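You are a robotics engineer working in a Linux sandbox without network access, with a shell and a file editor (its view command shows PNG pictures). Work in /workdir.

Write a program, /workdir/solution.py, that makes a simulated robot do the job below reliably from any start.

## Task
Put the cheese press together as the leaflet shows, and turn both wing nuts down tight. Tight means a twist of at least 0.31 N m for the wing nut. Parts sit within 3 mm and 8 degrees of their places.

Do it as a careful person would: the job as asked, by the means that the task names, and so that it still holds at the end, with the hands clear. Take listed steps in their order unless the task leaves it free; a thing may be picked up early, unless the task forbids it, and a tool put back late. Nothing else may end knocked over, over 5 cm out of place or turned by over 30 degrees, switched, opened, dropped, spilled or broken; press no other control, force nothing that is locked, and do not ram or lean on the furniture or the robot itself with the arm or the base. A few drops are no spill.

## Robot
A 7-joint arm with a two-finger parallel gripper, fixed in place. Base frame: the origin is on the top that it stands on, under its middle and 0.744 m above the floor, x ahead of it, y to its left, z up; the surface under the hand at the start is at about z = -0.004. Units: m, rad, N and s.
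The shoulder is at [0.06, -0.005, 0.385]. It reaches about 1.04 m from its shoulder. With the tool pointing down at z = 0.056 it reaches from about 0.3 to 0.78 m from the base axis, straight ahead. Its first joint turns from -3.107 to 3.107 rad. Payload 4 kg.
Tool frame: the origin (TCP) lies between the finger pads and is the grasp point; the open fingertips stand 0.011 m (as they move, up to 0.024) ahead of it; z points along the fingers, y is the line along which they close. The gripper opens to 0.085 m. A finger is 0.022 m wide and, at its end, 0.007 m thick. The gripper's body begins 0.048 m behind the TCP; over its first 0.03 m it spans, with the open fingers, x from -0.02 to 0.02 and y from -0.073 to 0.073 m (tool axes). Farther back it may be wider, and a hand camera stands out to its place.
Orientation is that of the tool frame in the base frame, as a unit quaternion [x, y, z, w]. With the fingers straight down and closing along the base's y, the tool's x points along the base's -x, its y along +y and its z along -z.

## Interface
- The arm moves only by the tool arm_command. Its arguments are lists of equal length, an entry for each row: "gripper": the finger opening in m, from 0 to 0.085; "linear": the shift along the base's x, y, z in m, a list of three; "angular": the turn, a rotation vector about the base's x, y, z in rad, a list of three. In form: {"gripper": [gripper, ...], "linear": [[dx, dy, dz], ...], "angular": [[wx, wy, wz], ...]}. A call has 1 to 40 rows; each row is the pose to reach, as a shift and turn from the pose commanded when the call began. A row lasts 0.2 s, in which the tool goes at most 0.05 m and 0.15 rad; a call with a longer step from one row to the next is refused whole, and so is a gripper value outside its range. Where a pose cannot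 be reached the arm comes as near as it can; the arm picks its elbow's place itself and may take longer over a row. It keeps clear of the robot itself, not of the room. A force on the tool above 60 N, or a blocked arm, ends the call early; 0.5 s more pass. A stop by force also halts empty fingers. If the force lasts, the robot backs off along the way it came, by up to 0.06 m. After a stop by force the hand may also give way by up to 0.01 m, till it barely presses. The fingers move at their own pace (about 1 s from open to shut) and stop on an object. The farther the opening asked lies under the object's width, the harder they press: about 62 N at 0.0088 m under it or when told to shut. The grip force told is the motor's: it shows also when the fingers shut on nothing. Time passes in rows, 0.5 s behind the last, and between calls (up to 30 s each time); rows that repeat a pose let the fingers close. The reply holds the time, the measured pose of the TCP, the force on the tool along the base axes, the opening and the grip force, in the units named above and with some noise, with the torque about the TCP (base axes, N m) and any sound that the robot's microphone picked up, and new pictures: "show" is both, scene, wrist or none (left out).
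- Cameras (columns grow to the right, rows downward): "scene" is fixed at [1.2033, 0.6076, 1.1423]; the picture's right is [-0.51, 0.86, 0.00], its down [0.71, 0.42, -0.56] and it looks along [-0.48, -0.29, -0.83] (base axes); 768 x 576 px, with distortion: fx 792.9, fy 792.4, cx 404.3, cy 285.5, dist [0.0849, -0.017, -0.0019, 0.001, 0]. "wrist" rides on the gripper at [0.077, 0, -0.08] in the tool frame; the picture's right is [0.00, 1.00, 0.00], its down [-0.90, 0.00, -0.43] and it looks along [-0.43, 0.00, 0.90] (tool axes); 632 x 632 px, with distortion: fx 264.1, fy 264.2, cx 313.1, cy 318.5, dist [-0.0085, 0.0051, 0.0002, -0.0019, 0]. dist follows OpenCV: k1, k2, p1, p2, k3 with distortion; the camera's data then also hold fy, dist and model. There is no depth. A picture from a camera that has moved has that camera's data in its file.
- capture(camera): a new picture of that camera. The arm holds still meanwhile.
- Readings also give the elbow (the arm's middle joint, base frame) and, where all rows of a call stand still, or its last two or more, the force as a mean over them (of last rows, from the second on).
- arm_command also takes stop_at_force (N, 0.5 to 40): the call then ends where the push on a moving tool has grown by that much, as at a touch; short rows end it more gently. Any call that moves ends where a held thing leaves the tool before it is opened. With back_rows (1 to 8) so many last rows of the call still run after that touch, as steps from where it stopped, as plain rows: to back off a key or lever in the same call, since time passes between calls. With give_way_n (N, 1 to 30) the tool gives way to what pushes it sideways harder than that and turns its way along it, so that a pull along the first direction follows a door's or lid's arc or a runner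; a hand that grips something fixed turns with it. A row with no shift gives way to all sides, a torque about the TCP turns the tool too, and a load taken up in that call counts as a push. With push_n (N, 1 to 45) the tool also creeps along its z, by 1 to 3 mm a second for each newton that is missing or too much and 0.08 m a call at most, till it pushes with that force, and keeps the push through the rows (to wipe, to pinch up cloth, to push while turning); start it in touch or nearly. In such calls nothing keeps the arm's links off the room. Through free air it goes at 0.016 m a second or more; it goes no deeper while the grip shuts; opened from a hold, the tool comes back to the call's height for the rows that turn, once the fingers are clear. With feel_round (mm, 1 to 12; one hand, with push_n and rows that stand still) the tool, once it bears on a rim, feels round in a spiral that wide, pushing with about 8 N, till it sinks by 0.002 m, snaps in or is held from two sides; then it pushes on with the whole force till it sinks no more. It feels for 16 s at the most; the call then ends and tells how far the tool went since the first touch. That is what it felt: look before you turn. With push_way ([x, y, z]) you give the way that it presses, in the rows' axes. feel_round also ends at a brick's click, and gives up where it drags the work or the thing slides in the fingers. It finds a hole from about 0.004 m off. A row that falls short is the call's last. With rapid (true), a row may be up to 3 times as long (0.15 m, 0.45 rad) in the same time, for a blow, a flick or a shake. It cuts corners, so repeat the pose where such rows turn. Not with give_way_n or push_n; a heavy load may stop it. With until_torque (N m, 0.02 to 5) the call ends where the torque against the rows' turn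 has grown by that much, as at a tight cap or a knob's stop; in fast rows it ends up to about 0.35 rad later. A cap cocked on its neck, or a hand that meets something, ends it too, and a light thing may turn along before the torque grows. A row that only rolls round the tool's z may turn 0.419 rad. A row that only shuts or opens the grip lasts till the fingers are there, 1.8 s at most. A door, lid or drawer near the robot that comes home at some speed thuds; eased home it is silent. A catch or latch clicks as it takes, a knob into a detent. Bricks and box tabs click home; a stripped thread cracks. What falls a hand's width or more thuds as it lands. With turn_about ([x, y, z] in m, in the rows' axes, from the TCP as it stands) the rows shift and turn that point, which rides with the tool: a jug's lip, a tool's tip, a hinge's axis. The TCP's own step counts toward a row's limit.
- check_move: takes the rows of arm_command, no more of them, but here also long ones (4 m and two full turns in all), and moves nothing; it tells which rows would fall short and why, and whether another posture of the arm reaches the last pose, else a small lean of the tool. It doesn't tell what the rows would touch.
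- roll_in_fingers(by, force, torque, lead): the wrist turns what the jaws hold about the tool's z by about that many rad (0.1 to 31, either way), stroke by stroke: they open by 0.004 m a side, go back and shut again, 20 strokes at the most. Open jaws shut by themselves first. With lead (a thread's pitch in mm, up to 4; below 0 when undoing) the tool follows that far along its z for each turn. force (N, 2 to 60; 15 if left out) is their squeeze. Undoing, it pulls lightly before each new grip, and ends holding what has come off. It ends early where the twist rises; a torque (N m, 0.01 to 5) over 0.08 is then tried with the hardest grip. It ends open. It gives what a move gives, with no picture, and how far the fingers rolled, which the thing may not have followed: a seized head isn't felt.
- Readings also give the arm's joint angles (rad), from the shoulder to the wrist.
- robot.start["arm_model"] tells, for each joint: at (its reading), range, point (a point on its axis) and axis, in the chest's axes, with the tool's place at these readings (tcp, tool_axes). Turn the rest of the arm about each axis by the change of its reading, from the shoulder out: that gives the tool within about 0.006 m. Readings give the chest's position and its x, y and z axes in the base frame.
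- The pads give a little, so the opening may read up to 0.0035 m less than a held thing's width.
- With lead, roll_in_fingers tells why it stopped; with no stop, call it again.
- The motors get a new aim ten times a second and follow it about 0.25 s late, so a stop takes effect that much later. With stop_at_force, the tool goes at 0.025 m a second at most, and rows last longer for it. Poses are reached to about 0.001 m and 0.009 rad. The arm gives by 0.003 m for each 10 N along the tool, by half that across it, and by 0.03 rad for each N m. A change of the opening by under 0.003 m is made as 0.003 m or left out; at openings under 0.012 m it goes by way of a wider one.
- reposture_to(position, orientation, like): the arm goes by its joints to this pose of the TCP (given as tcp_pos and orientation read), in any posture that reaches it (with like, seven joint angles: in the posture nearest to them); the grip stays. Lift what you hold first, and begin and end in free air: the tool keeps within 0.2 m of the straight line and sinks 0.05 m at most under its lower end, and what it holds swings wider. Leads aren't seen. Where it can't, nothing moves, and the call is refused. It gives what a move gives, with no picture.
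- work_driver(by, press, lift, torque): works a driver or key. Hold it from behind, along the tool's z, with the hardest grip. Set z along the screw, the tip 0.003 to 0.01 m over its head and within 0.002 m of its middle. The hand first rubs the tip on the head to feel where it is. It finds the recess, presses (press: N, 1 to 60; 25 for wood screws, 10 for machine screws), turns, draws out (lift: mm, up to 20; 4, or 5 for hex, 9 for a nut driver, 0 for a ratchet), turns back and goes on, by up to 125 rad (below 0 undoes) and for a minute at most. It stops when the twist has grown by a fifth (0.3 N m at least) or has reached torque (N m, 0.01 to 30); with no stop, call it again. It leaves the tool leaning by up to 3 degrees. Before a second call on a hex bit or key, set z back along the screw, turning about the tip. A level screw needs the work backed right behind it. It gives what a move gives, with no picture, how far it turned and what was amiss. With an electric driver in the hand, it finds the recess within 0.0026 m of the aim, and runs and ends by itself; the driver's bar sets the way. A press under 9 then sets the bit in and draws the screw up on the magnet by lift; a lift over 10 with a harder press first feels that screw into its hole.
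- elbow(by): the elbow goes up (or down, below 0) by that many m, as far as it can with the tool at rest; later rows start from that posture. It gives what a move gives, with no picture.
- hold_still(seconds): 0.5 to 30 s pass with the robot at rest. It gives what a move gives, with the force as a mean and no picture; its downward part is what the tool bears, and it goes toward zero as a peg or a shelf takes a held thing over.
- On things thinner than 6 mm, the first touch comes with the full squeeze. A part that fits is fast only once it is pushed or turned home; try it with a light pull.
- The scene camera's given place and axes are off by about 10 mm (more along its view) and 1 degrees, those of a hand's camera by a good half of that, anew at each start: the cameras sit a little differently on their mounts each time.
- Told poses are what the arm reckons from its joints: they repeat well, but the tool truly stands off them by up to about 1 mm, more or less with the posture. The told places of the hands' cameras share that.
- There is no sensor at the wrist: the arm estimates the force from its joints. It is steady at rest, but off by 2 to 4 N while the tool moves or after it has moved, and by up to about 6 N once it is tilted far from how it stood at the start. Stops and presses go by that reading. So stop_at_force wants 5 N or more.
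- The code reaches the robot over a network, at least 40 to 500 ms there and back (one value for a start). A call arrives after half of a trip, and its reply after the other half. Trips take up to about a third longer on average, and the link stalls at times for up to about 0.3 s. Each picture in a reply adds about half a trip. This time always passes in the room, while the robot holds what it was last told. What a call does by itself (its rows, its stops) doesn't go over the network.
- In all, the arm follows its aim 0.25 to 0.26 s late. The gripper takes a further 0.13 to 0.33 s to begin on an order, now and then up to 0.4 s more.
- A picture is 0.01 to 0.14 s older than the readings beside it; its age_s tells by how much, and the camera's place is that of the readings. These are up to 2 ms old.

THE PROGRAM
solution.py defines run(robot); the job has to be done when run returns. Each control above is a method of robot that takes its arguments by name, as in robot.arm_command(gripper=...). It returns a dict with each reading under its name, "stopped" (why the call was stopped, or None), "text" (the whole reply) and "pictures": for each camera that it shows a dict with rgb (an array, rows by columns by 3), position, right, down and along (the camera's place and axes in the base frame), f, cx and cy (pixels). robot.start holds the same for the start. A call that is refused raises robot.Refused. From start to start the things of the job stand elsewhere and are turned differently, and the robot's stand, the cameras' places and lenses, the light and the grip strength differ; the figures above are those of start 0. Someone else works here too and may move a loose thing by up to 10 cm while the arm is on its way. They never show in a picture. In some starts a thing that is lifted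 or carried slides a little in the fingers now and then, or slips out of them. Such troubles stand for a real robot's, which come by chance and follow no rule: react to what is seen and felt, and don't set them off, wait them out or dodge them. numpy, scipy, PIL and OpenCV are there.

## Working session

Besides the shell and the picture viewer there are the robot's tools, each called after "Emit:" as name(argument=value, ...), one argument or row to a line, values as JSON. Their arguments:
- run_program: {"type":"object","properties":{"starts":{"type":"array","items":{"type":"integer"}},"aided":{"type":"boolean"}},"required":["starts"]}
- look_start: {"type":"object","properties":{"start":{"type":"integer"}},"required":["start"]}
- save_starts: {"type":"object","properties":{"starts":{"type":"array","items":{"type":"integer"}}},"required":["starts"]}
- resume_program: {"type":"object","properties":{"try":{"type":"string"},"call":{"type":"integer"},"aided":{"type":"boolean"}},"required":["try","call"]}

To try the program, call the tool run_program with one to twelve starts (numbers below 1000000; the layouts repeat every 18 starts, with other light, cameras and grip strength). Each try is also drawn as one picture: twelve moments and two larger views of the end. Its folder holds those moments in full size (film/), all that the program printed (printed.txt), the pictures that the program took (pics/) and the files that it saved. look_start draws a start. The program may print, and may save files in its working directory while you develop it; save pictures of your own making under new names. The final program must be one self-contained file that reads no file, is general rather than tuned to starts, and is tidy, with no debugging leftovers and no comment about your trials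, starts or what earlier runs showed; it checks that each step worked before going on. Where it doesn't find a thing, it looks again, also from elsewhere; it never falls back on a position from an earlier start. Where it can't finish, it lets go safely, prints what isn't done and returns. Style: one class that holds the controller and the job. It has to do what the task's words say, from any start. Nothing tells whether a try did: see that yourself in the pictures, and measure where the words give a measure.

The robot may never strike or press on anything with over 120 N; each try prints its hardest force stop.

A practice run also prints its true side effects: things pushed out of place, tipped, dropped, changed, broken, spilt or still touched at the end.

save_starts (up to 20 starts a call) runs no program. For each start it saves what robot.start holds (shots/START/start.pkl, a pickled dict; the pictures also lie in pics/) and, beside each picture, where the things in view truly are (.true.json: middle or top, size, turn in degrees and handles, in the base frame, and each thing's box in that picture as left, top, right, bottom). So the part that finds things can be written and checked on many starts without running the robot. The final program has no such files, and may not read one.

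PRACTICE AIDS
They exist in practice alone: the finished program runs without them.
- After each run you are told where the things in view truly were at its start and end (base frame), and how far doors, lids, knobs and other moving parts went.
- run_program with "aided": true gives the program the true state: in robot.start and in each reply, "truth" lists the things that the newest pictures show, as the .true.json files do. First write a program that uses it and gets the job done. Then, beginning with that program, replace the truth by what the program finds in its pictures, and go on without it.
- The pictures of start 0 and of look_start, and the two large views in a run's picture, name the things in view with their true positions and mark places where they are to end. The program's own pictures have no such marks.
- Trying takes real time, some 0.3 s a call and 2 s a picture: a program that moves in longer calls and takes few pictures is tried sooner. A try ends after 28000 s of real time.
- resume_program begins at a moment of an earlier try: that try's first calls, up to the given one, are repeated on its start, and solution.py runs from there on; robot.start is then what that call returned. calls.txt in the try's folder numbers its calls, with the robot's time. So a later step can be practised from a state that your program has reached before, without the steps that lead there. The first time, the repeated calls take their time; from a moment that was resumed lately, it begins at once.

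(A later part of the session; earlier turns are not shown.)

View /workdir/v/a1.png

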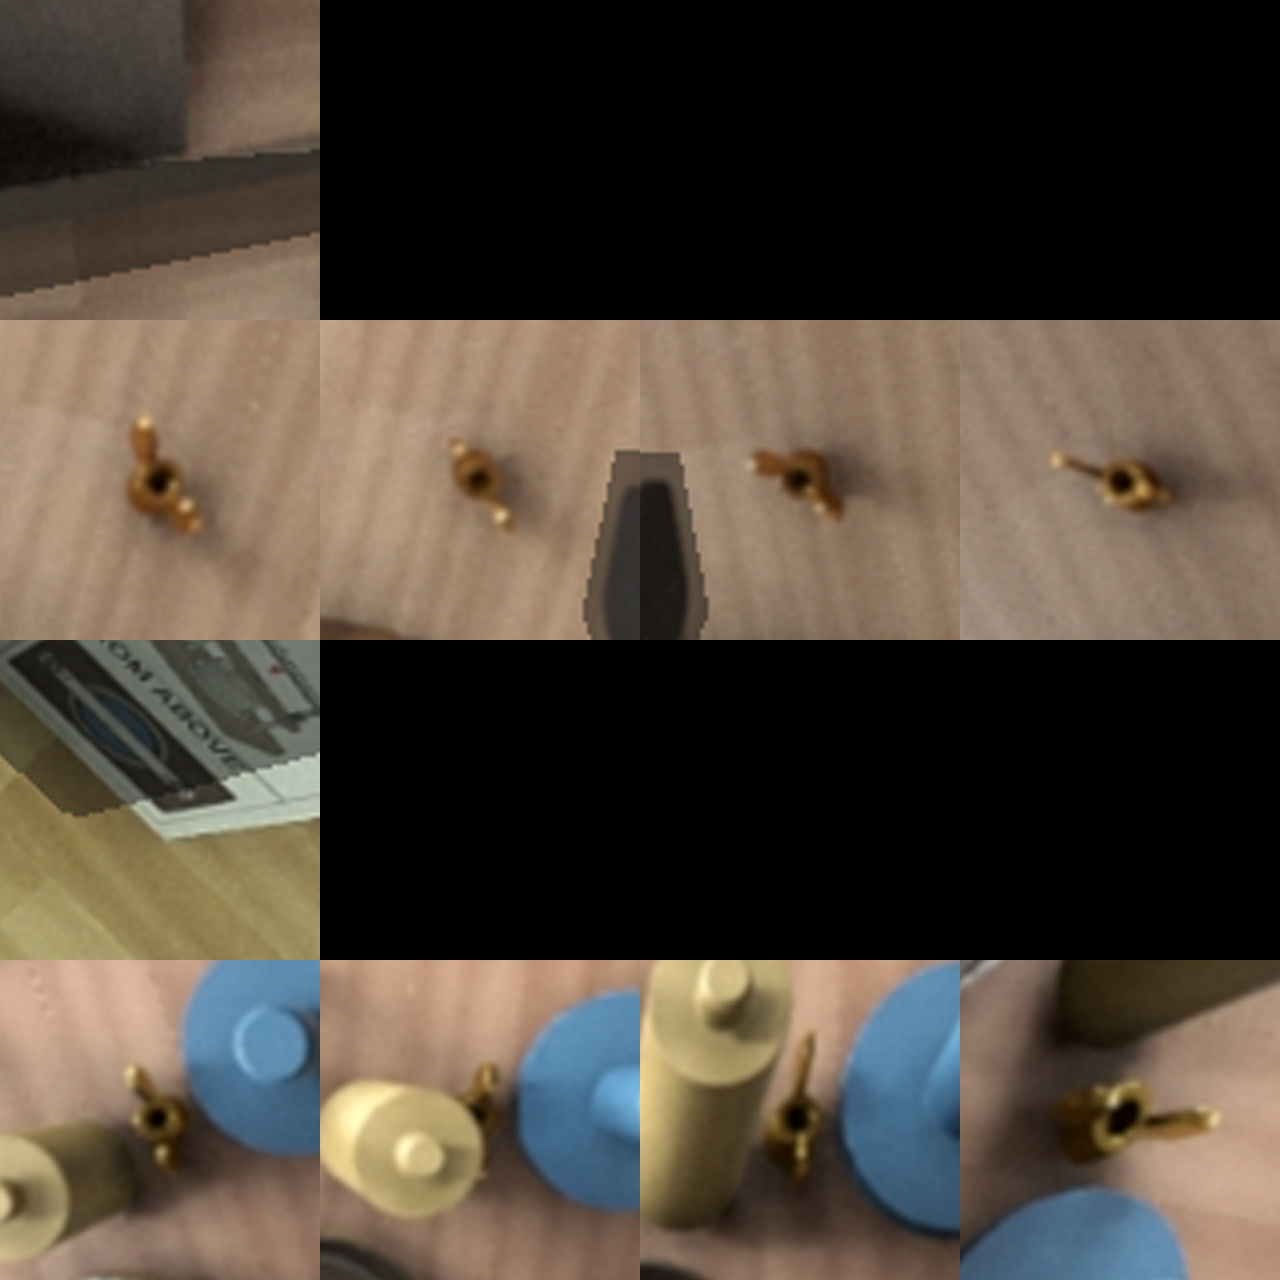

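```bash
cd /workdir && wc -l src/* && cat src/10_geom.py src/20_shapes.py src/30_vision.py
```

```text
   61 src/10_geom.py
  143 src/20_shapes.py
  301 src/30_vision.py
  189 src/40_space.py
   69 src/45_find.py
  102 src/47_grips.py
  726 src/50_press.py
 1591 total
import itertools
from types import SimpleNamespace as Record

import cv2
import numpy as np
from scipy.optimize import least_squares
from scipy.spatial.transform import Rotation

MM = 0.001
X, Y, Z = np.eye(3)


# ---------------------------------------------------------------------------------------------
# Small geometry helpers
# ---------------------------------------------------------------------------------------------

def norm(v):
    return np.linalg.norm(v, axis=-1)


def unit(v):
    v = np.asarray(v, float)
    return v / np.maximum(norm(v), 1e-12)[..., None]


def wrap(angle):
    return (angle + np.pi) % (2 * np.pi) - np.pi


def rot(vector):
    return Rotation.from_rotvec(vector).as_matrix()


def rotvec(matrix):
    return Rotation.from_matrix(matrix).as_rotvec()


def heading(angle):
    return np.array([np.cos(angle), np.sin(angle), 0.0])


def bearing(v):
    return np.arctan2(v[..., 1], v[..., 0])


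def at_height(p, z):
    return np.array([p[0], p[1], z])


def flat(v):
    return v * np.array([1.0, 1.0, 0.0])


def pointing_down(yaw):
    """Tool axes with the fingers straight down and the hand camera on the side of yaw."""
    return rot(Z * yaw) @ np.diag([1.0, -1.0, -1.0])


def tilt_of(axes):
    return np.arccos(np.clip(axes[..., 2, 2], -1, 1))


# ---------------------------------------------------------------------------------------------
# The parts' shapes, in mm at unit scale, with the origin in the middle of the underside.
# A shape is a table of edge samples: point, tangent, the normals of the two faces that meet
# there, and a radius, which is not zero where the edge is the outline of a round side.
# ---------------------------------------------------------------------------------------------

ROD_SPAN = 89.8
ROD_TOP = 200.4
ROD_RADIUS = 4.5
PLATE = (237.0, 142.0, 33.0)
PAN_FLOOR = 3.8
WING = [(9.3, 2.8), (20.7, 8.8), (22.0, 17.0), (20.6, 21.8), (14.0, 22.7), (12.3, 21.0), (8.2, 12.0)]


def edge_rows(points, tangents, face_a, face_b, radius=0.0):
    n = len(points)
    columns = [np.broadcast_to(c, (n, 3)) for c in (points, tangents, face_a, face_b)]
    return np.column_stack(columns + [np.broadcast_to(radius, n)])


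def ring(radius, z, seen='above', x=0.0):
    """A level circle; seen names the faces that meet in it."""
    angles = np.linspace(0, 2 * np.pi, int(np.clip(radius * 2.4, 20, 72)), endpoint=False)
    out = np.column_stack([np.cos(angles), np.sin(angles), 0 * angles])
    faces = {'above': (Z, out), 'below': (-Z, out), 'top': (Z, Z), 'bottom': (-Z, -Z),
             'outside': (out, out), 'behind': (-out, -out)}[seen]
    return edge_rows(out * radius + [x, 0, z], np.cross(Z, out), *faces)


def flank(radius_low, z_low, radius_high, z_high, x=0.0, spacing=3.0):
    """The two outlines of a round side."""
    t = np.linspace(0.08, 0.92, max(3, int((z_high - z_low) / spacing)))
    points = np.outer(z_low + t * (z_high - z_low), Z) + x * X
    radius = radius_low + t * (radius_high - radius_low)
    return np.vstack([edge_rows(points, Z, Z, Z, sign * radius) for sign in (1, -1)])


def segment(a, b, face_a, face_b, spacing):
    a, b = np.array(a, float), np.array(b, float)
    n = max(1, round(norm(b - a) / spacing))
    return edge_rows(a + np.outer((np.arange(n) + 0.5) / n, b - a), unit(b - a), face_a, face_b)


def slab(length, width, height, corner, spacing):
    rows = []
    for out, along, reach, half in ((X, Y, length, width), (Y, X, width, length)):
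        for side in (out, -out):
            a, b = (side * reach / 2 + along * k * (half / 2 - corner) for k in (-1, 1))
            step = min(spacing, half / 9)
            rows += [segment(a + Z * height, b + Z * height, Z, side, step),
                     segment(a, b, side, side, 2 * step)]
    return np.vstack(rows)


def wings():
    rows = []
    for side, face in itertools.product((1, -1), (Y, -Y)):
        corners = [np.array([side * x, 0, z]) + 1.7 * face for x, z in WING]
        for a, b in zip(corners, corners[1:]):
            rim = unit(np.cross(Y, b - a)) * side
            rows.append(segment(a, b, face, rim, 2.2))
    return np.vstack(rows)


def rods():
    return np.vstack([part for x in (-ROD_SPAN, ROD_SPAN) for part in (
        ring(ROD_RADIUS - 0.45, ROD_TOP, x=x),
        flank(ROD_RADIUS, ROD_TOP - 20, ROD_RADIUS, ROD_TOP - 1, x, 2.0),
        flank(ROD_RADIUS, 45, ROD_RADIUS, ROD_TOP - 20, x, 9.0))])


def holes(height):
    return [ring(5.4, height, x=x) for x in (-ROD_SPAN, ROD_SPAN)]


def kind(edges, radius, height, length=0.0, seat=0.0, entry=ROD_TOP, ledge=None, rests=(0,)):
    """radius: half the width; length: for long parts; seat: its underside's height in the press;
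    entry: the height from which it is guided there; ledge: the lowest at which it can be caught;
    rests: the tilts at which it may lie about."""
    return Record(edges=np.vstack(edges), radius=radius, height=height, length=length, seat=seat,
                  entry=entry, ledge=ledge or entry, rests=np.radians(rests))


KINDS = {
    'stand': kind([slab(*PLATE, 8, 8), ring(61.5, PLATE[2]), rods()], PLATE[1] / 2, PLATE[2], PLATE[0]),
    'pan': kind([ring(60.5, 19.0), ring(58.2, 19.0), ring(50.3, 8.8), ring(60.5, 0.5, 'outside')],
                60.5, 19.3, seat=29.5, entry=33.0),
    'mould': kind([ring(47.3, 68.4), ring(45.0, 68.4), ring(47.3, 1.0, 'outside'),
                   flank(47.3, 2, 47.3, 66, spacing=5)], 47.3, 68.4, seat=33.3, entry=38.3),
    'follower': kind([ring(43.6, 7.8), ring(12.0, 50.3), ring(14.2, 47.3, 'outside'),
                      flank(14.2, 10, 14.2, 47)], 43.6, 50.3, seat=37.3, entry=101.7),
    'pusher': kind([ring(21.8, 75.3), ring(6.3, 84.5), ring(21.8, 1.0, 'outside'),
                    flank(21.8, 2, 21.8, 74, spacing=4)], 21.8, 84.5, seat=45.5, entry=87.6, rests=(0, 90)),
    'pressure bar': kind([slab(218, 32.3, 17.3, 4, 6), ring(8.3, 17.4), *holes(17.4)],
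                         16.15, 17.3, 218, seat=120.8, ledge=129),
    'top bar': kind([slab(210, 24.6, 9.4, 4, 6), *holes(9.4)], 12.3, 9.4, 210, seat=176.3),
    'spring': kind([ring(8.7, 35.0, 'behind'), ring(8.7, 3.2, 'outside'), flank(8.6, 2, 8.6, 36, spacing=1.2)],
                   8.8, 38.2, seat=138.1, rests=(0, 90)),
    'nut': kind([ring(8.0, 12.0), ring(4.8, 12.0, 'top'), flank(9.4, 0, 8.0, 12), wings(),
                 ring(9.4, 0.2, 'below'), ring(4.8, 0.2, 'bottom')],
                9.5, 22.7, 44, seat=194.2, rests=(0, 96.7, 119)),
    'collar': kind([ring(11.3, 8.3), ring(5.3, 8.3), ring(11.2, 0.3, 'outside')], 11.3, 8.5, seat=185.7),
}


def make_part(name, p, axes, scale):
    return Record(name=name, p=np.array(p, float), R=np.array(axes, float), scale=scale, score=0.0)


def posed(part, p, axes=None):
    return make_part(part.name, p, part.R if axes is None else axes, part.scale)


def outline(part):
    """Points on the part's edges, from its origin in its own axes (m)."""
    edges = KINDS[part.name].edges
    return edges[edges[:, 12] == 0, :3] * part.scale * MM


def bottom_of(part):
    return part.p[2] + (0 if is_upright(part) else (outline(part) @ part.R[2]).min())


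def resting(name, tilt, floor, scale):
    """A part at x = y = 0 that rests on the floor, tilted about its x."""
    part = make_part(name, Z * floor, rot(X * tilt), scale)
    if tilt:
        part.p[2] -= (outline(part) @ part.R[2]).min()
    return part


def middle_of(part):
    return part.p + part.R[:, 2] * KINDS[part.name].height * part.scale * MM / 2


def is_upright(part):
    return tilt_of(part.R) < 0.5


def has_heading(part):
    """Whether a turn about the vertical shows."""
    return KINDS[part.name].length > 0 or not is_upright(part)

# ---------------------------------------------------------------------------------------------
# Pictures from the hand camera
# ---------------------------------------------------------------------------------------------

def fingertip(opening):
    """How far the fingertips stand ahead of the TCP; they swing on a parallelogram."""
    return np.sqrt(0.0568 ** 2 - (opening / 2 - 0.00544) ** 2) - 0.0325


def told_pose(picture):
    axes = np.array([picture['right'], picture['down'], picture['along']], float).T
    return np.array(picture['position'], float), Rotation.from_matrix(axes).as_matrix()


def make_view(picture, tool, opening, mount):
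    """An undistorted picture with its camera; tool is the TCP's (position, axes)."""
    matrix = np.array([[picture['f'], 0, picture['cx']],
                       [0, picture.get('fy', picture['f']), picture['cy']], [0, 0, 1.0]])
    rgb = picture['rgb']
    maps = cv2.initUndistortRectifyMap(matrix, np.array(picture.get('dist', [0.0] * 5), float), None,
                                       matrix, rgb.shape[1::-1], cv2.CV_32FC1)
    rgb = cv2.remap(rgb, *maps, cv2.INTER_CUBIC, borderMode=cv2.BORDER_REPLICATE)
    view = Record(rgb=rgb, K=matrix, told=told_pose(picture), tool=tool, opening=opening)
    remount(view, mount)
    return view


def mounted(told, mount):
    """The camera's pose: the told one, corrected by a shift and a turn in its own axes."""
    return told[0] + told[1] @ mount[:3], told[1] @ rot(mount[3:])


def remount(view, mount):
    view.p, view.R = mounted(view.told, mount)
    view.free = beside_gripper(view)
    view.cache, view.screens = {}, []


def beside_gripper(view):
    """Mask of the pixels that the gripper doesn't cover."""
    p, axes = view.tool
    half, tip = view.opening / 2, fingertip(view.opening)
    pad = [(0.0115, half - 0.0007, tip + 0.0007), (0.0115, half + 0.009, tip + 0.0007),
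           (0.0115, half - 0.0007, tip - 0.04), (0.0115, half + 0.016, tip - 0.04)]
    links = [(0.02, half + 0.002, tip - 0.037), (0.02, half + 0.03, tip - 0.037),
             (0.02, 0.076, tip - 0.075), (0.02, 0.004, -0.06), (0.02, 0.076, -0.09)]
    body = [(0.032, 0.04, -0.047), (0.032, -0.04, -0.047), (0.04, 0.04, -0.1), (0.04, -0.04, -0.1)]
    mask = np.zeros(view.rgb.shape[:2], np.uint8)
    mask[3:-3, 3:-3] = 1
    for corners, side in itertools.product((pad, links, body), (1, -1)):
        points = np.vstack([np.array(corners) * [front, side, 1] for front in (1, -1)])
        hull = cv2.convexHull(project(view, p + points @ axes.T).round().astype(np.int32))
        cv2.fillConvexPoly(mask, hull, 0)
    return cv2.erode(mask, np.ones((3, 3), np.uint8))


def hide(view, points):
    """Takes what the points enclose out of the view's usable pixels."""
    ahead = points[(points - view.p) @ view.R[:, 2] > 0.005]
    if len(ahead):
        hull = cv2.convexHull(project(view, ahead).round().astype(np.int32))
        cv2.fillConvexPoly(view.free, hull, 0)
        cv2.polylines(view.free, [hull], True, 0, 7)


def project(view, points):
    c = (points - view.p) @ view.R
    return c[..., :2] / np.maximum(c[..., 2:], 0.005) * view.K.diagonal()[:2] + view.K[:2, 2]


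def sample(image, uv):
    """Bilinear samples at a 2-d array of pixel positions."""
    uv = uv.astype(np.float32)
    return cv2.remap(image, uv[..., 0], uv[..., 1], cv2.INTER_LINEAR)


def tones(view, channel):
    """The picture in which edges are sought: its colours, or just how red it is."""
    if channel not in view.cache:
        image = np.sqrt(view.rgb.astype(np.float32) * 255)
        if channel == 'red':
            r, g, _ = cv2.split(cv2.GaussianBlur(view.rgb.astype(np.float32), (0, 0), 0.7))
            image = np.clip((r - g) / (r + g + 10), 0.06, 0.38) * 420
            image = cv2.morphologyEx(image, cv2.MORPH_CLOSE, cv2.getStructuringElement(cv2.MORPH_ELLIPSE, (5, 5)))
        view.cache[channel] = cv2.GaussianBlur(image, (0, 0), 0.7)
    return view.cache[channel]


def gradient_tensor(image):
    gx, gy = (np.atleast_3d(cv2.Scharr(image, -1, *order, scale=1 / 32)) for order in ((1, 0), (0, 1)))
    return cv2.merge([np.einsum('ijk,ijk->ij', a, b) for a, b in ((gx, gx), (gx, gy), (gy, gy))])


def level_warp(view, image, corner, step, size, z, flags=cv2.INTER_LINEAR):
    """The picture laid on the level plane z: columns run along x, rows along y."""
    plane = np.column_stack([X * step, Y * step, at_height(corner, z) - view.p])
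    return cv2.warpPerspective(image, view.K @ view.R.T @ plane, (size, size),
                               flags=flags | cv2.WARP_INVERSE_MAP)


# ---------------------------------------------------------------------------------------------
# Where the hand camera truly sits, from the same marks seen in several pictures
# ---------------------------------------------------------------------------------------------

def landmarks(view):
    """Rays (camera axes) and descriptors of the marks in a picture, found as seen from above."""
    size, step = 800, view.p[2] / view.K[0, 0]
    corner = view.p + flat(view.R[:, 2]) * 0.2 * view.p[2] - step * size / 2
    grey = level_warp(view, cv2.cvtColor(view.rgb, cv2.COLOR_RGB2GRAY), corner, step, size, 0, cv2.INTER_CUBIC)
    mask = level_warp(view, cv2.erode(view.free, np.ones((15, 15), np.uint8)), corner, step, size, 0)
    sift = cv2.SIFT_create(1500, contrastThreshold=0.015, enable_precise_upscale=True)
    keys, descriptors = sift.detectAndCompute(grey, mask)
    spots = np.array([(*key.pt, 0) for key in keys]).reshape(-1, 3) * step + flat(corner)
    return unit((spots - view.p) @ view.R), descriptors


def matched_rays(views):
    marks = [landmarks(view) for view in views]
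    pairs = []
    for (a, (rays_a, marks_a)), (b, (rays_b, marks_b)) in itertools.combinations(zip(views, marks), 2):
        if norm(a.p - b.p) > 0.03 and min(len(rays_a), len(rays_b)) > 10:
            best = [m for m, second in cv2.BFMatcher().knnMatch(marks_a, marks_b, k=2)
                    if m.distance < 0.75 * second.distance]
            if best:
                pairs.append((a, b, rays_a[[m.queryIdx for m in best]], rays_b[[m.trainIdx for m in best]]))
    return pairs


def ray_misses(mount, pairs):
    """By how many pixels the two rays to each mark pass each other."""
    misses = []
    for a, b, rays_a, rays_b in pairs:
        (pa, axes_a), (pb, axes_b) = mounted(a.told, mount), mounted(b.told, mount)
        da, db = rays_a @ axes_a.T, rays_b @ axes_b.T
        na, nb = np.cross(pb - pa, da), np.cross(pb - pa, db)
        misses.append(a.K[0, 0] * np.sum(na * db, 1) / np.hypot(norm(na), norm(nb)))
    return np.concatenate(misses)


def solve_mount(pairs):
    mount = np.zeros(6)
    for tolerance in (5, 1.5, 0.4):
        mount = least_squares(ray_misses, mount, args=(pairs,), loss='cauchy', f_scale=tolerance,
                              x_scale=0.01).x
    return mount


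def triangulated(pairs):
    points = []
    for a, b, rays_a, rays_b in pairs:
        da, db = rays_a @ a.R.T, rays_b @ b.R.T
        across = np.cross(da, db)
        sine = np.maximum(norm(across), 1e-6)
        depth = np.sum(np.cross(b.p - a.p, db) * across, 1) / sine ** 2
        good = (sine > 0.15) & (np.abs(across @ (b.p - a.p)) / sine < 0.002) & (depth > 0.05)
        points.append((a.p + da * depth[:, None])[good])
    return np.vstack(points)


# ---------------------------------------------------------------------------------------------
# Finding a shape in pictures and fitting its pose
# ---------------------------------------------------------------------------------------------

def channel_of(name):
    return 'red' if name == 'spring' else 'colour'


def visible_edges(part, eye):
    """Points and tangents (base frame) of the part's edges that face a camera at eye."""
    edges, size = KINDS[part.name].edges, part.scale * MM
    sight = (eye - part.p) @ part.R / size - edges[:, :3]
    radius = edges[:, 12:]
    span = np.maximum(norm(sight[:, :2])[:, None], 1e-6)
    toward, sine = sight * [1, 1, 0] / span, np.clip(radius / span, -1, 1)
    points = edges[:, :3] + radius * (toward * sine + np.cross(Z, toward) * np.sqrt(1 - sine ** 2))
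    facing = np.maximum(np.sum(edges[:, 6:9] * sight, 1), np.sum(edges[:, 9:12] * sight, 1)) > 0
    shown = np.where(radius[:, 0] == 0, facing, np.abs(sine[:, 0]) < 0.7)
    return part.p + points[shown] @ part.R.T * size, edges[shown, 3:6] @ part.R.T


def edge_offsets(view, part, reach):
    """For each visible edge sample: its point, its normal in the picture, and the offset and
    strength (0 to 1) of the likeliest picture edge within reach pixels along that normal."""
    channel = channel_of(part.name)
    if (channel, 'tensor') not in view.cache:
        view.cache[channel, 'tensor'] = gradient_tensor(tones(view, channel))
    points, tangents = visible_edges(part, view.p)
    uv = project(view, points)
    shown = sample(view.free, uv[None])[0] > 0 if len(uv) else np.zeros(0, bool)
    for body in view.screens:
        shown[shown] = distance(body, np.linspace(points[shown], view.p, 60)[1:]).min(0) > 0.001
    if not shown.any():
        return None
    points, uv = points[shown], uv[shown]
    tx, ty = unit(project(view, points + 1e-4 * tangents[shown]) - uv).T[:, :, None]
    normal = np.column_stack([-ty, tx])
    steps = np.arange(-reach - 0.5, reach + 0.75, 0.5)
    xx, xy, yy = np.moveaxis(sample(view.cache[channel, 'tensor'], uv[:, None] + normal[:, None] * steps[:, None]), 2, 0)
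    slope = np.sqrt(np.maximum((xx - yy) * (ty * ty - tx * tx) - 4 * xy * tx * ty, 0))
    before, here, after = slope[:, :-2], slope[:, 1:-1], slope[:, 2:]
    strength = here / (here + 5) * (here >= before) * (here > after)
    rows = np.arange(len(uv))
    best = np.argmax(strength * np.exp(-(steps[1:-1] / reach) ** 2), 1)
    curve = np.minimum((before + after - 2 * here)[rows, best], -1e-6)
    offset = steps[1:-1][best] + np.clip(0.25 * (before - after)[rows, best] / curve, -0.25, 0.25)
    return points, normal, offset, strength[rows, best]


def fit(part, views, freedom, reaches=(4, 3, 2, 2, 1.5, 1.5)):
    """A copy of the part, moved onto the edges in the pictures.  Each row of freedom is a
    motion that it may make: shift (3), turn about its origin (3) and change of scale (1)."""
    part = Record(**vars(part))
    freedom = np.array(freedom, float).reshape(-1, 7)
    for reach in reaches:
        slopes, misses = [], []
        for view in views:
            found = edge_offsets(view, part, reach)
            if found is None:
                continue
            points, normal, offset, strength = found
            uv, arm = project(view, points), points - part.p
            pull = np.column_stack([np.sum((project(view, points + 1e-5 * axis) - uv) * normal, 1) * 1e5
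                                    for axis in (X, Y, Z)])
            weight = strength / np.sqrt(1 + (2.5 * offset / reach) ** 2)
            slopes.append(np.column_stack([pull, np.cross(arm, pull), np.sum(pull * arm, 1)]) * weight[:, None])
            misses.append(offset * weight)
        if not slopes:
            break
        slope = np.vstack(slopes) @ freedom.T
        damping = np.diag(freedom ** 2 @ ([1 / 0.003 ** 2] * 3 + [1 / 0.1 ** 2] * 3 + [1 / 0.02 ** 2]))
        move = np.linalg.solve(slope.T @ slope + damping, slope.T @ np.concatenate(misses)) @ freedom
        part.p, part.R, part.scale = part.p + move[:3], rot(move[3:6]) @ part.R, part.scale * (1 + move[6])
    part.score = support(part, views)
    return part


def support(part, views):
    """How well the pictures bear out the part's edges, from 0 to 1."""
    found = [f for f in (edge_offsets(view, part, 1.5) for view in views) if f is not None]
    if sum(len(f[2]) for f in found) < 12:
        return 0.0
    return float(np.mean(np.concatenate([f[3] * np.exp(-(f[2] / 1.2) ** 2) for f in found])))


SHIFT_X, SHIFT_Y, SHIFT_Z, TURN_X, TURN_Y, TURN_Z, GROW = np.eye(7)
ON_TABLE = [SHIFT_X, SHIFT_Y, TURN_Z]


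def make_map(views, centre, half, step):
    return Record(views=views, corner=flat(centre) - [half, half, 0], step=step,
                  size=int(2 * half / step) + 1, levels={})


def edge_level(chart, z, channel):
    """Level edges at height z on which the pictures agree: the double-angle direction, by strength."""
    if (z, channel) not in chart.levels:
        total, seen = 0, 0
        for view in chart.views:
            blur = 0.45 * chart.step * view.K[0, 0] / max(view.p[2] - z, 0.05)
            image = cv2.GaussianBlur(tones(view, channel), (0, 0), blur)
            where = (chart.corner, chart.step, chart.size, z)
            xx, xy, yy = cv2.split(gradient_tensor(level_warp(view, image, *where)))
            shown = cv2.erode(level_warp(view, view.free, *where, cv2.INTER_NEAREST), np.ones((3, 3), np.uint8))
            cells = np.arange(chart.size, dtype=np.float32) * chart.step
            away = (cells + chart.corner[0] - view.p[0]) ** 2 + ((cells + chart.corner[1] - view.p[1]) ** 2)[:, None]
            weight = (shown / (1 + away / (view.p[2] - z) ** 2) ** 2).astype(np.float32)
            total = total + np.array([yy - xx, -2 * xy]) * (weight / (xx + yy + 30))
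            seen = seen + weight
        chart.levels[z, channel] = total / (seen + 0.15)
    return chart.levels[z, channel]


def candidates(chart, model, turns, count):
    """The places and turns (about z) at which the model, kept at its height, fits the chart best."""
    points, tangents = visible_edges(model, model.p + Z * 5 + X * 0.001)
    keep = (np.abs(tangents[:, 2]) < 0.7) & (points[:, 2] - model.p[2] < 0.1)
    every = max(1, keep.sum() // 70)
    points, tangents = points[keep][::every], tangents[keep][::every]
    heights = [round(z / 0.004) * 0.004 for z in points[:, 2]]
    rim = int(norm(points[:, :2] - model.p[:2]).max() / chart.step) + 2
    levels = {z: np.pad(edge_level(chart, z, channel_of(model.name)), ((0, 0), (rim, rim), (rim, rim)))
              for z in set(heights)}
    n = chart.size
    best, best_turn = np.full((n, n), -np.inf, np.float32), np.zeros((n, n))
    for turn in turns:
        cells = np.round((points - model.p) @ rot(Z * turn).T / chart.step).astype(int) + rim
        angles = 2 * (np.arctan2(tangents[:, 1], tangents[:, 0]) + turn)
        score = np.zeros((n, n), np.float32)
        for (i, j, _), z, angle in zip(cells, heights, angles):
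            for layer, share in zip(levels[z], (np.cos(angle), np.sin(angle))):
                cv2.scaleAdd(layer[j:j + n, i:i + n], share, score, score)
        best_turn[score > best] = turn
        np.maximum(best, score, out=best)
    apart = 2 * int(0.008 / chart.step) + 1
    rows, columns = np.nonzero((best == cv2.dilate(best, np.ones((apart, apart), np.uint8))) & (best > 0))
    order = np.argsort(-best[rows, columns])[:count]
    return [make_part(model.name, at_height(chart.corner + np.array([i, j, 0]) * chart.step, model.p[2]),
                      rot(Z * best_turn[j, i]) @ model.R, model.scale)
            for j, i in zip(rows[order], columns[order])]
```

```bash
cd /workdir && cat src/40_space.py src/45_find.py src/47_grips.py
```

```text
# ---------------------------------------------------------------------------------------------
# Room and reach
# ---------------------------------------------------------------------------------------------

SHOULDER = np.array([0.06, 0.0, 0.385])
UPPER_ARM, FOREARM, HAND = 0.421, 0.314, 0.309
REACH = (0.25, 0.724)           # the wrist's distance from the shoulder
ROLL_RANGE = 2.7                # the hand's roll either way from "camera facing outward"
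WRIST_BEND = 1.8


def solid(p, axes, half=(0.0, 0.0), radius=0.0, z=(0.0, 0.0), wall=None):
    """An upright prism in its own axes: a rectangle grown by radius, or just a wall along its rim."""
    return Record(p=p, R=axes, half=np.array(half), radius=radius, z=z, wall=wall)


def top_of(body):
    return body.p[2] + body.z[1]


def top_face(body):
    """Points all over a block's upper face."""
    grid = itertools.product(np.linspace(-1, 1, 21), repeat=2)
    return body.p + np.array([(*(body.half * spot), body.z[1]) for spot in grid]) @ body.R.T


def solids_of(part):
    spec, k = KINDS[part.name], part.scale * MM

    def post(radius, low, high, x=0.0, wall=None):
        return solid(part.p + part.R[:, 0] * x * k, part.R, radius=radius * k, z=(low * k, high * k), wall=wall)

    def block(length, width, low, high):
        return solid(part.p, part.R, (length * k / 2, width * k / 2), z=(low * k, high * k))

    if part.name == 'stand':
        return [block(PLATE[0], PLATE[1], 0, PLATE[2])] + [post(ROD_RADIUS, 0, ROD_TOP, x) for x in (-ROD_SPAN, ROD_SPAN)]
    if part.name in ('pan', 'mould'):
        return [post(spec.radius - 1.15, 0, spec.height, wall=1.15 * k)]
    if part.name == 'follower':
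        return [post(spec.radius, 0, 8), post(14.2, 0, spec.height)]
    if part.name == 'pusher':
        return [post(spec.radius, 0, 75.3), post(7.7, 0, spec.height)]
    if part.name == 'nut':
        return [post(spec.radius, 0, 12), block(spec.length, 3.4, 5, spec.height)]
    if spec.length:
        return [block(spec.length, 2 * spec.radius, 0, spec.height)]
    return [post(spec.radius, 0, spec.height)]


def distance(body, points, filled=False):
    """Signed distance of points from a solid."""
    local = (points - body.p) @ body.R
    over = np.abs(local[..., :2]) - body.half
    side = norm(np.maximum(over, 0)) + np.minimum(over.max(-1), 0) - body.radius
    if body.wall and not filled:
        side = np.abs(side) - body.wall
    end = np.maximum(body.z[0] - local[..., 2], local[..., 2] - body.z[1])
    return np.hypot(np.maximum(side, 0), np.maximum(end, 0)) + np.minimum(np.maximum(side, end), 0)


def hand_spheres(opening):
    """Spheres (x, y, z, radius; tool axes) that fill the fingers, the gripper, its camera and the wrist."""
    half, tip = opening / 2, fingertip(opening)
    finger = [(x, half + r, tip - back, r) for back, r in ((0.0035, 0.0035), (0.01, 0.0038), (0.018, 0.0048),
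                                                           (0.027, 0.006), (0.037, 0.007))
              for x in (r - 0.011, 0, 0.011 - r)]
    link = np.linspace((half + 0.016, tip - 0.049, 0.009), (0.052 + 0.11 * opening, -0.07, 0.013), 5)
    finger += [(x, *row) for row in link for x in (-0.007, 0.007)]
    body = [(0, y, -0.068, 0.02) for y in (-0.03, 0, 0.03)] + [(0, 0, -0.1, 0.04), (0, 0, -0.125, 0.042)]
    body += [(0, 0, z, 0.046) for z in np.linspace(-0.15, -HAND, 6)]
    body += [(0.05, 0, -0.115, 0.022)] + [(0.08, y, -0.094, 0.023) for y in (-0.01, 0.01)]
    return np.vstack([finger, np.array(finger) * [1, -1, 1, 1], body])


def clearance(p, axes, spheres, bodies, table):
    """For tool poses, the least room between the solids and the spheres (tool axes) or the forearm."""
    p, axes = p.reshape(-1, 3), axes.reshape(-1, 3, 3)
    wrist = wrist_of(p, axes)
    forearm = np.linspace(wrist, elbow_of(wrist), 5, axis=1)
    centres = np.concatenate([p[:, None] + spheres[:, :3] @ axes.transpose(0, 2, 1), forearm], 1)
    radii = np.concatenate([spheres[:, 3], np.full(5, 0.06)])
    room = (centres[..., 2] - radii - table)[:, radii > 0.008].min(1)
    for body in bodies:
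        near = distance(body, p) < HAND + FOREARM
        room[near] = np.minimum(room[near], (distance(body, centres[near]) - radii).min(1))
    return room


def wrist_of(p, axes):
    return p - HAND * axes[..., 2]


def elbow_of(wrist):
    """The elbow's highest place for a place of the wrist."""
    span = np.clip(norm(wrist - SHOULDER), *REACH)[..., None]
    toward = unit(wrist - SHOULDER)
    along = (UPPER_ARM ** 2 - FOREARM ** 2 + span ** 2) / (2 * span)
    return SHOULDER + toward * along + unit(Z - toward * toward[..., 2:]) * np.sqrt(UPPER_ARM ** 2 - along ** 2)


def roll_of(p, axes):
    """About what the last joint reads at this pose."""
    x, z = axes[..., 0], axes[..., 2]
    camera_side = x + z * x[..., 2:] / (1 - z[..., 2:])
    return wrap(bearing(camera_side) - bearing(wrist_of(p, axes) - SHOULDER))


def wrist_bend(p, axes):
    """The hand's direction from the forearm: along it, toward the base and to the side."""
    wrist = wrist_of(p, axes)
    along, side = unit(wrist - elbow_of(wrist)), unit(np.cross(Z, wrist - SHOULDER))
    return [np.sum(axes[..., 2] * way, -1) for way in (along, np.cross(side, along), side)]


def reachable(p, axes):
    span = norm(wrist_of(p, axes) - SHOULDER)
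    return ((REACH[0] <= span) & (span <= REACH[1]) & (wrist_bend(p, axes)[0] > np.cos(WRIST_BEND))
            & (np.abs(roll_of(p, axes)) <= ROLL_RANGE))


def strain(p, axes):
    """How awkward a pose is for the arm: at the end of its reach or roll, or with the wrist bent back."""
    span = norm(wrist_of(p, axes) - SHOULDER)
    _, inward, aside = wrist_bend(p, axes)
    return (18 * np.maximum(0, np.maximum(span - REACH[1], REACH[0] - span) + 0.03)
            + roll_of(p, axes) ** 2 * (0.05 + 0.15 * tilt_of(-axes) ** 2)
            + np.maximum(0, 0.15 - inward) * (2 + 16 * np.abs(aside)))


def within_reach(p, axes):
    """The place nearest to p, at the same height, that the tool reaches with these axes."""
    offset = wrist_of(p, axes) - SHOULDER
    low, high = (np.sqrt(max(r ** 2 - offset[2] ** 2, 0.04)) for r in REACH)
    return p + unit(flat(offset)) * (np.clip(norm(offset[:2]), low, high) - norm(offset[:2]))


def line_between(start, end, step=0.04, turn=0.12):
    """Poses from start to end along a straight line, by the shortest turn."""
    shift, vector = end[0] - start[0], rotvec(end[1] @ start[1].T)
    n = max(1, int(np.ceil(max(norm(shift) / step, norm(vector) / turn))))
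    return [(start[0] + shift * f, rot(vector * f) @ start[1]) for f in np.arange(1, n + 1) / n]


def swing_between(start, end, roll_now, step=0.035, turn=0.11):
    """Poses from start to end round the robot's base, rolling the way that the last joint allows."""
    a, b = start[0] - flat(SHOULDER), end[0] - flat(SHOULDER)
    sweep = wrap(bearing(b) - bearing(a))
    quaternion = Rotation.from_matrix(end[1] @ start[1].T).as_quat()
    yaw = wrap(2 * np.arctan2(quaternion[2], quaternion[3]))
    yaw += 2 * np.pi * round((roll_of(*end) - roll_now - yaw + sweep) / (2 * np.pi))
    lean = rotvec(end[1] @ start[1].T @ rot(-Z * yaw))
    length = norm(b - a) + abs(sweep) ** 2 * 0.2
    n = max(1, int(np.ceil(max(length / step, (abs(yaw) + norm(lean)) / turn))))
    poses = []
    for f in np.arange(1, n + 1) / n:
        out = norm(a[:2]) + f * (norm(b[:2]) - norm(a[:2]))
        p = flat(SHOULDER) + heading(bearing(a) + f * sweep) * out + Z * (a[2] + f * (b[2] - a[2]))
        axes = rot(lean * f) @ rot(Z * yaw * f) @ start[1]
        poses.append((within_reach(p, axes), axes))
    return poses


def leaflet_solid(points, table):
    """The standing leaflet and the space behind it, from the marks found on its sloping face."""
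    points = points[(points[:, 2] > table + 0.02) & (points[:, 2] < table + 0.32) & (norm(points[:, :2]) < 1.2)]
    if len(points) < 40:
        return None
    random, best = np.random.default_rng(0), np.zeros(len(points), bool)
    for a, b, c in points[random.integers(len(points), size=(600, 3))]:
        normal = unit(np.cross(b - a, c - a))
        on_it = np.abs((points - a) @ normal) < 0.004
        if 0.15 < abs(normal[2]) < 0.85 and on_it.sum() > best.sum():
            best = on_it
    if best.sum() < 30:
        return None
    face = points[best]
    middle = np.median(face, 0)
    face = face[norm(face - middle) < 0.3]
    normal = np.linalg.svd(face - face.mean(0), full_matrices=False)[2][2]
    normal = normal * np.sign(normal[2])
    along = unit(np.cross(Z, normal))
    axes = np.column_stack([along, np.cross(normal, along), normal])
    left, right = np.percentile((face - middle) @ along, (1, 99))
    low, high = ((z - middle[2]) / axes[2, 1] for z in (table - 0.02, table + 0.275))
    centre = middle + axes @ [(left + right) / 2, (low + high) / 2, np.mean((face - middle) @ normal)]
    return solid(centre, axes, (max((right - left) / 2 + 0.03, 0.22), (high - low) / 2), z=(-0.15, 0.002))



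# ---------------------------------------------------------------------------------------------
# Finding the things on the table
# ---------------------------------------------------------------------------------------------

LIKELY, SURE = 0.3, 0.42        # edge support at which a part is worth a closer look, or taken as seen


def likeliest(parts):
    return max(parts, key=lambda part: part.score)


def best_views(views, point, count=6):
    """The nearest views that show the point."""
    showing = [view for view in views if sample(view.free, project(view, point)[None, None])[0, 0]]
    return sorted(showing, key=lambda view: norm(view.p - point))[:count]


def refit(part, views):
    """The part, moved level onto its edges in the pictures."""
    freedom = [SHIFT_X, SHIFT_Y] + [TURN_Z] * has_heading(part)
    return fit(part, best_views(views, middle_of(part)), freedom)


def round_about(radius, count):
    return [heading(2 * np.pi * i / count + count) * radius for i in range(count)]


def upright_nut(nut, views):
    """An upright nut near its known place, whichever way its wings point."""
    found = []
    for shift in [0] + round_about(0.0065, 6):
        rough = likeliest(fit(posed(nut, nut.p + shift, rot(Z * turn)), views, ON_TABLE, (10, 8, 6, 4, 3, 2, 1.5))
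                          for turn in np.arange(0, np.pi, 0.15))
        guesses = [posed(rough, rough.p + nudge, rot(Z * turn) @ rough.R)
                   for nudge in round_about(0.002, 6) for turn in (-0.12, 0.12)]
        found += [fit(guess, views, ON_TABLE + [SHIFT_Z]) for guess in guesses + [rough]]
        if likeliest(found).score > SURE:
            break
    return likeliest(found)


def find_stand(views, centre, half):
    """The stand, which also tells the table's height and the size of all parts."""
    chart = make_map(views, centre, half, 0.004)
    guesses = [guess for table, scale in itertools.product((-0.01, 0.005), (0.94, 0.98, 1.02, 1.06))
               for guess in candidates(chart, resting('stand', 0, table, scale), np.arange(0, np.pi, 0.035), 1)]
    freedom = [SHIFT_X, SHIFT_Y, SHIFT_Z, TURN_Z, GROW]
    return likeliest(fit(guess, views, freedom, (5, 4, 3, 3, 2, 2, 1.5, 1.5, 1.5)) for guess in guesses)


def is_taken(part, bodies):
    """Whether the part would stand in or right above one of the solids."""
    spec, middle = KINDS[part.name], middle_of(part)
    column = np.linspace(at_height(middle, part.p[2] + 0.001), middle - Z * 0.001, 3)
    return any(distance(body, column).min() < min(0.7 * spec.radius * MM, 0.012) for body in bodies)


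def sightings(name, chart, floor, scale, has_room):
    """Where parts of that name may lie on a floor, best first."""
    spec, found = KINDS[name], []
    for tilt in spec.rests:
        model = resting(name, tilt, floor, scale)
        step = chart.step / (0.5 * max(spec.length, spec.height) * MM)
        turns = np.arange(0, 2 * np.pi if tilt else np.pi, step) if has_heading(model) else [0]
        guesses = [guess for guess in candidates(chart, model, turns, 40) if has_room(guess)]
        found += [refit(guess, chart.views) for guess in guesses[:6]]
    return sorted(found, key=lambda part: -part.score)


# ---------------------------------------------------------------------------------------------
# Ways to hold a part.  A hold is the tool's pose in the part's axes, with the fingers' openings.
# ---------------------------------------------------------------------------------------------

def grip(width, touch, tips=0.0, out=0.0, play=0.007, squeeze=0.01):
    """In mm at unit scale: the width held, the height of the touch, that of the fingertips (0: down
    to what the part lies on) and, for a pinched wall, its distance from the axis.  In m: the open
    fingers' play on each side and how far under the width they are told to shut."""
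    return Record(width=width, touch=touch, tips=tips, out=out, play=play, squeeze=squeeze)


GRIPS = {
    'pan': grip(2.3, 15, 10.5, out=59.35),
    'mould': grip(2.3, 58, 46, out=46.15),
    'follower': grip(28.4, 41, 30),
    'pusher': grip(43.6, 62, 50),
    'pressure bar': grip(32.3, 10),
    'top bar': grip(24.6, 6),
    'spring': grip(17.4, 25, 16, squeeze=0.006),
    'nut': grip(44, 17, 5, play=0.005),
    'collar': grip(22.6, 5.5),
}
RIGHTING_LEAN = np.radians(40)      # how far the hand can lean to its camera's side near the table


def tool_pose(p, axes, hold):
    """The tool's pose, or poses, for a part at p and axes that is held in this way."""
    return p + axes @ hold.p, axes @ hold.R


def part_pose(p, axes, hold):
    """The held part's position and axes for a pose of the tool."""
    part_axes = axes @ hold.R.T
    return p - part_axes @ hold.p, part_axes


def taken_at(hold, part, p, axes):
    """The same grip, with the tool at p and axes."""
    return Record(**{**vars(hold), 'p': (p - part.p) @ part.R, 'R': part.R.T @ axes})


def make_hold(part, floor, touch, axes):
    """The hold in which the pads, with these tool axes, cover the point of touch as well as may be."""
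    spec, k = GRIPS[part.name], part.scale * MM
    width, low = spec.width * k, not (spec.tips and is_upright(part))
    spare = 0.0005 if not is_upright(part) or abs(axes[2, 1]) > 0.01 else 0.0015
    lowest = floor + spare if low else part.p[2] + spec.tips * k
    height = touch[2] - lowest - (width / 2 + 0.007) * abs(axes[2, 1])
    margin = min(0.011, 0.5 * max(height, 0.002) / max(abs(axes[2, 0]), 1e-6))
    depth = min((height - margin * abs(axes[2, 0])) / -axes[2, 2], 0.014)
    p = touch + axes[:, 2] * (depth - fingertip(width)) + axes[:, 0] * np.sign(axes[2, 0]) * (0.011 - margin)
    hold = Record(width=width, open=width + 2 * spec.play, shut=max(width - spec.squeeze, 0.0),
                  above_floor=spare if low and depth < 0.014 else None)
    return taken_at(hold, part, p, axes)


def turning_holds(scale):
    """Two holds for a nut on its rod.  A light one on the wing tips, which slips off at the nut's stop,
    and one on the hub, in which the fingers' edges push the wings round."""
    wings, hub = GRIPS['nut'].width * scale * MM, 17.7 * scale * MM
    return [Record(width=width, open=wings + 0.01, shut=width - squeeze,
                   p=Z * (0.005 + fingertip(width)), R=pointing_down(yaw))
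            for width, squeeze, yaw in ((wings, 0.005, np.pi / 2), (hub, 0.01, -0.45))]


def either_way(*values):
    return [0] + [sign * value for value in values for sign in (1, -1)]


def righting_tilt(hold):
    """The tilt that is left when a part in this hold is set down as upright as the hand allows."""
    lean = np.arctan2(hold.R[1, 2], -hold.R[2, 2])
    return np.clip(lean, -RIGHTING_LEAN, RIGHTING_LEAN) - lean


def holds(part, floor):
    """All ways to take the part.  A direct one serves to fit it or, if it lies on its side, to stand
    it up; the others only serve to bring it to a better place."""
    spec, k = GRIPS[part.name], part.scale * MM
    is_bar, is_nut, upright = part.name.endswith('bar'), part.name == 'nut', is_upright(part)
    yaws = np.arange(0, 2 * np.pi, np.pi / 12)
    if has_heading(part):
        yaws = bearing(part.R[:, 0]) + np.array([0, np.pi]) + (0 if is_bar else np.pi / 2)
    leans = either_way(8, 16, 24, 32) if upright else either_way(15, 30, 50, 58, 65)
    skews = either_way(4, 9, 14) if has_heading(part) else [0]
    shifts = either_way(40, 75) if is_bar else {spec.out, -spec.out}
    found = []
    for yaw, lean, skew, shift in itertools.product(yaws, np.radians(leans), np.radians(skews), shifts):
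        down = pointing_down(yaw)
        touch = part.p + k * (part.R[:, 2] * spec.touch + down[:, 0 if is_bar else 1] * shift)
        hold = make_hold(part, floor, touch, down @ rot(Y * lean) @ rot(X * skew))
        hold.direct = not (skew or is_bar and shift or is_nut and upright and lean)
        hold.cost = 2 * abs(lean) + 6 * abs(skew) + 0.008 * abs(shift) * is_bar
        if not upright:
            left = abs(righting_tilt(hold))
            hold.direct &= left < (0.55 if is_nut else 0.05)
            hold.cost = 3 * left if hold.direct else hold.cost
        hold.cost += 0 if hold.direct else 2.5
        found.append(hold)
    return found
```

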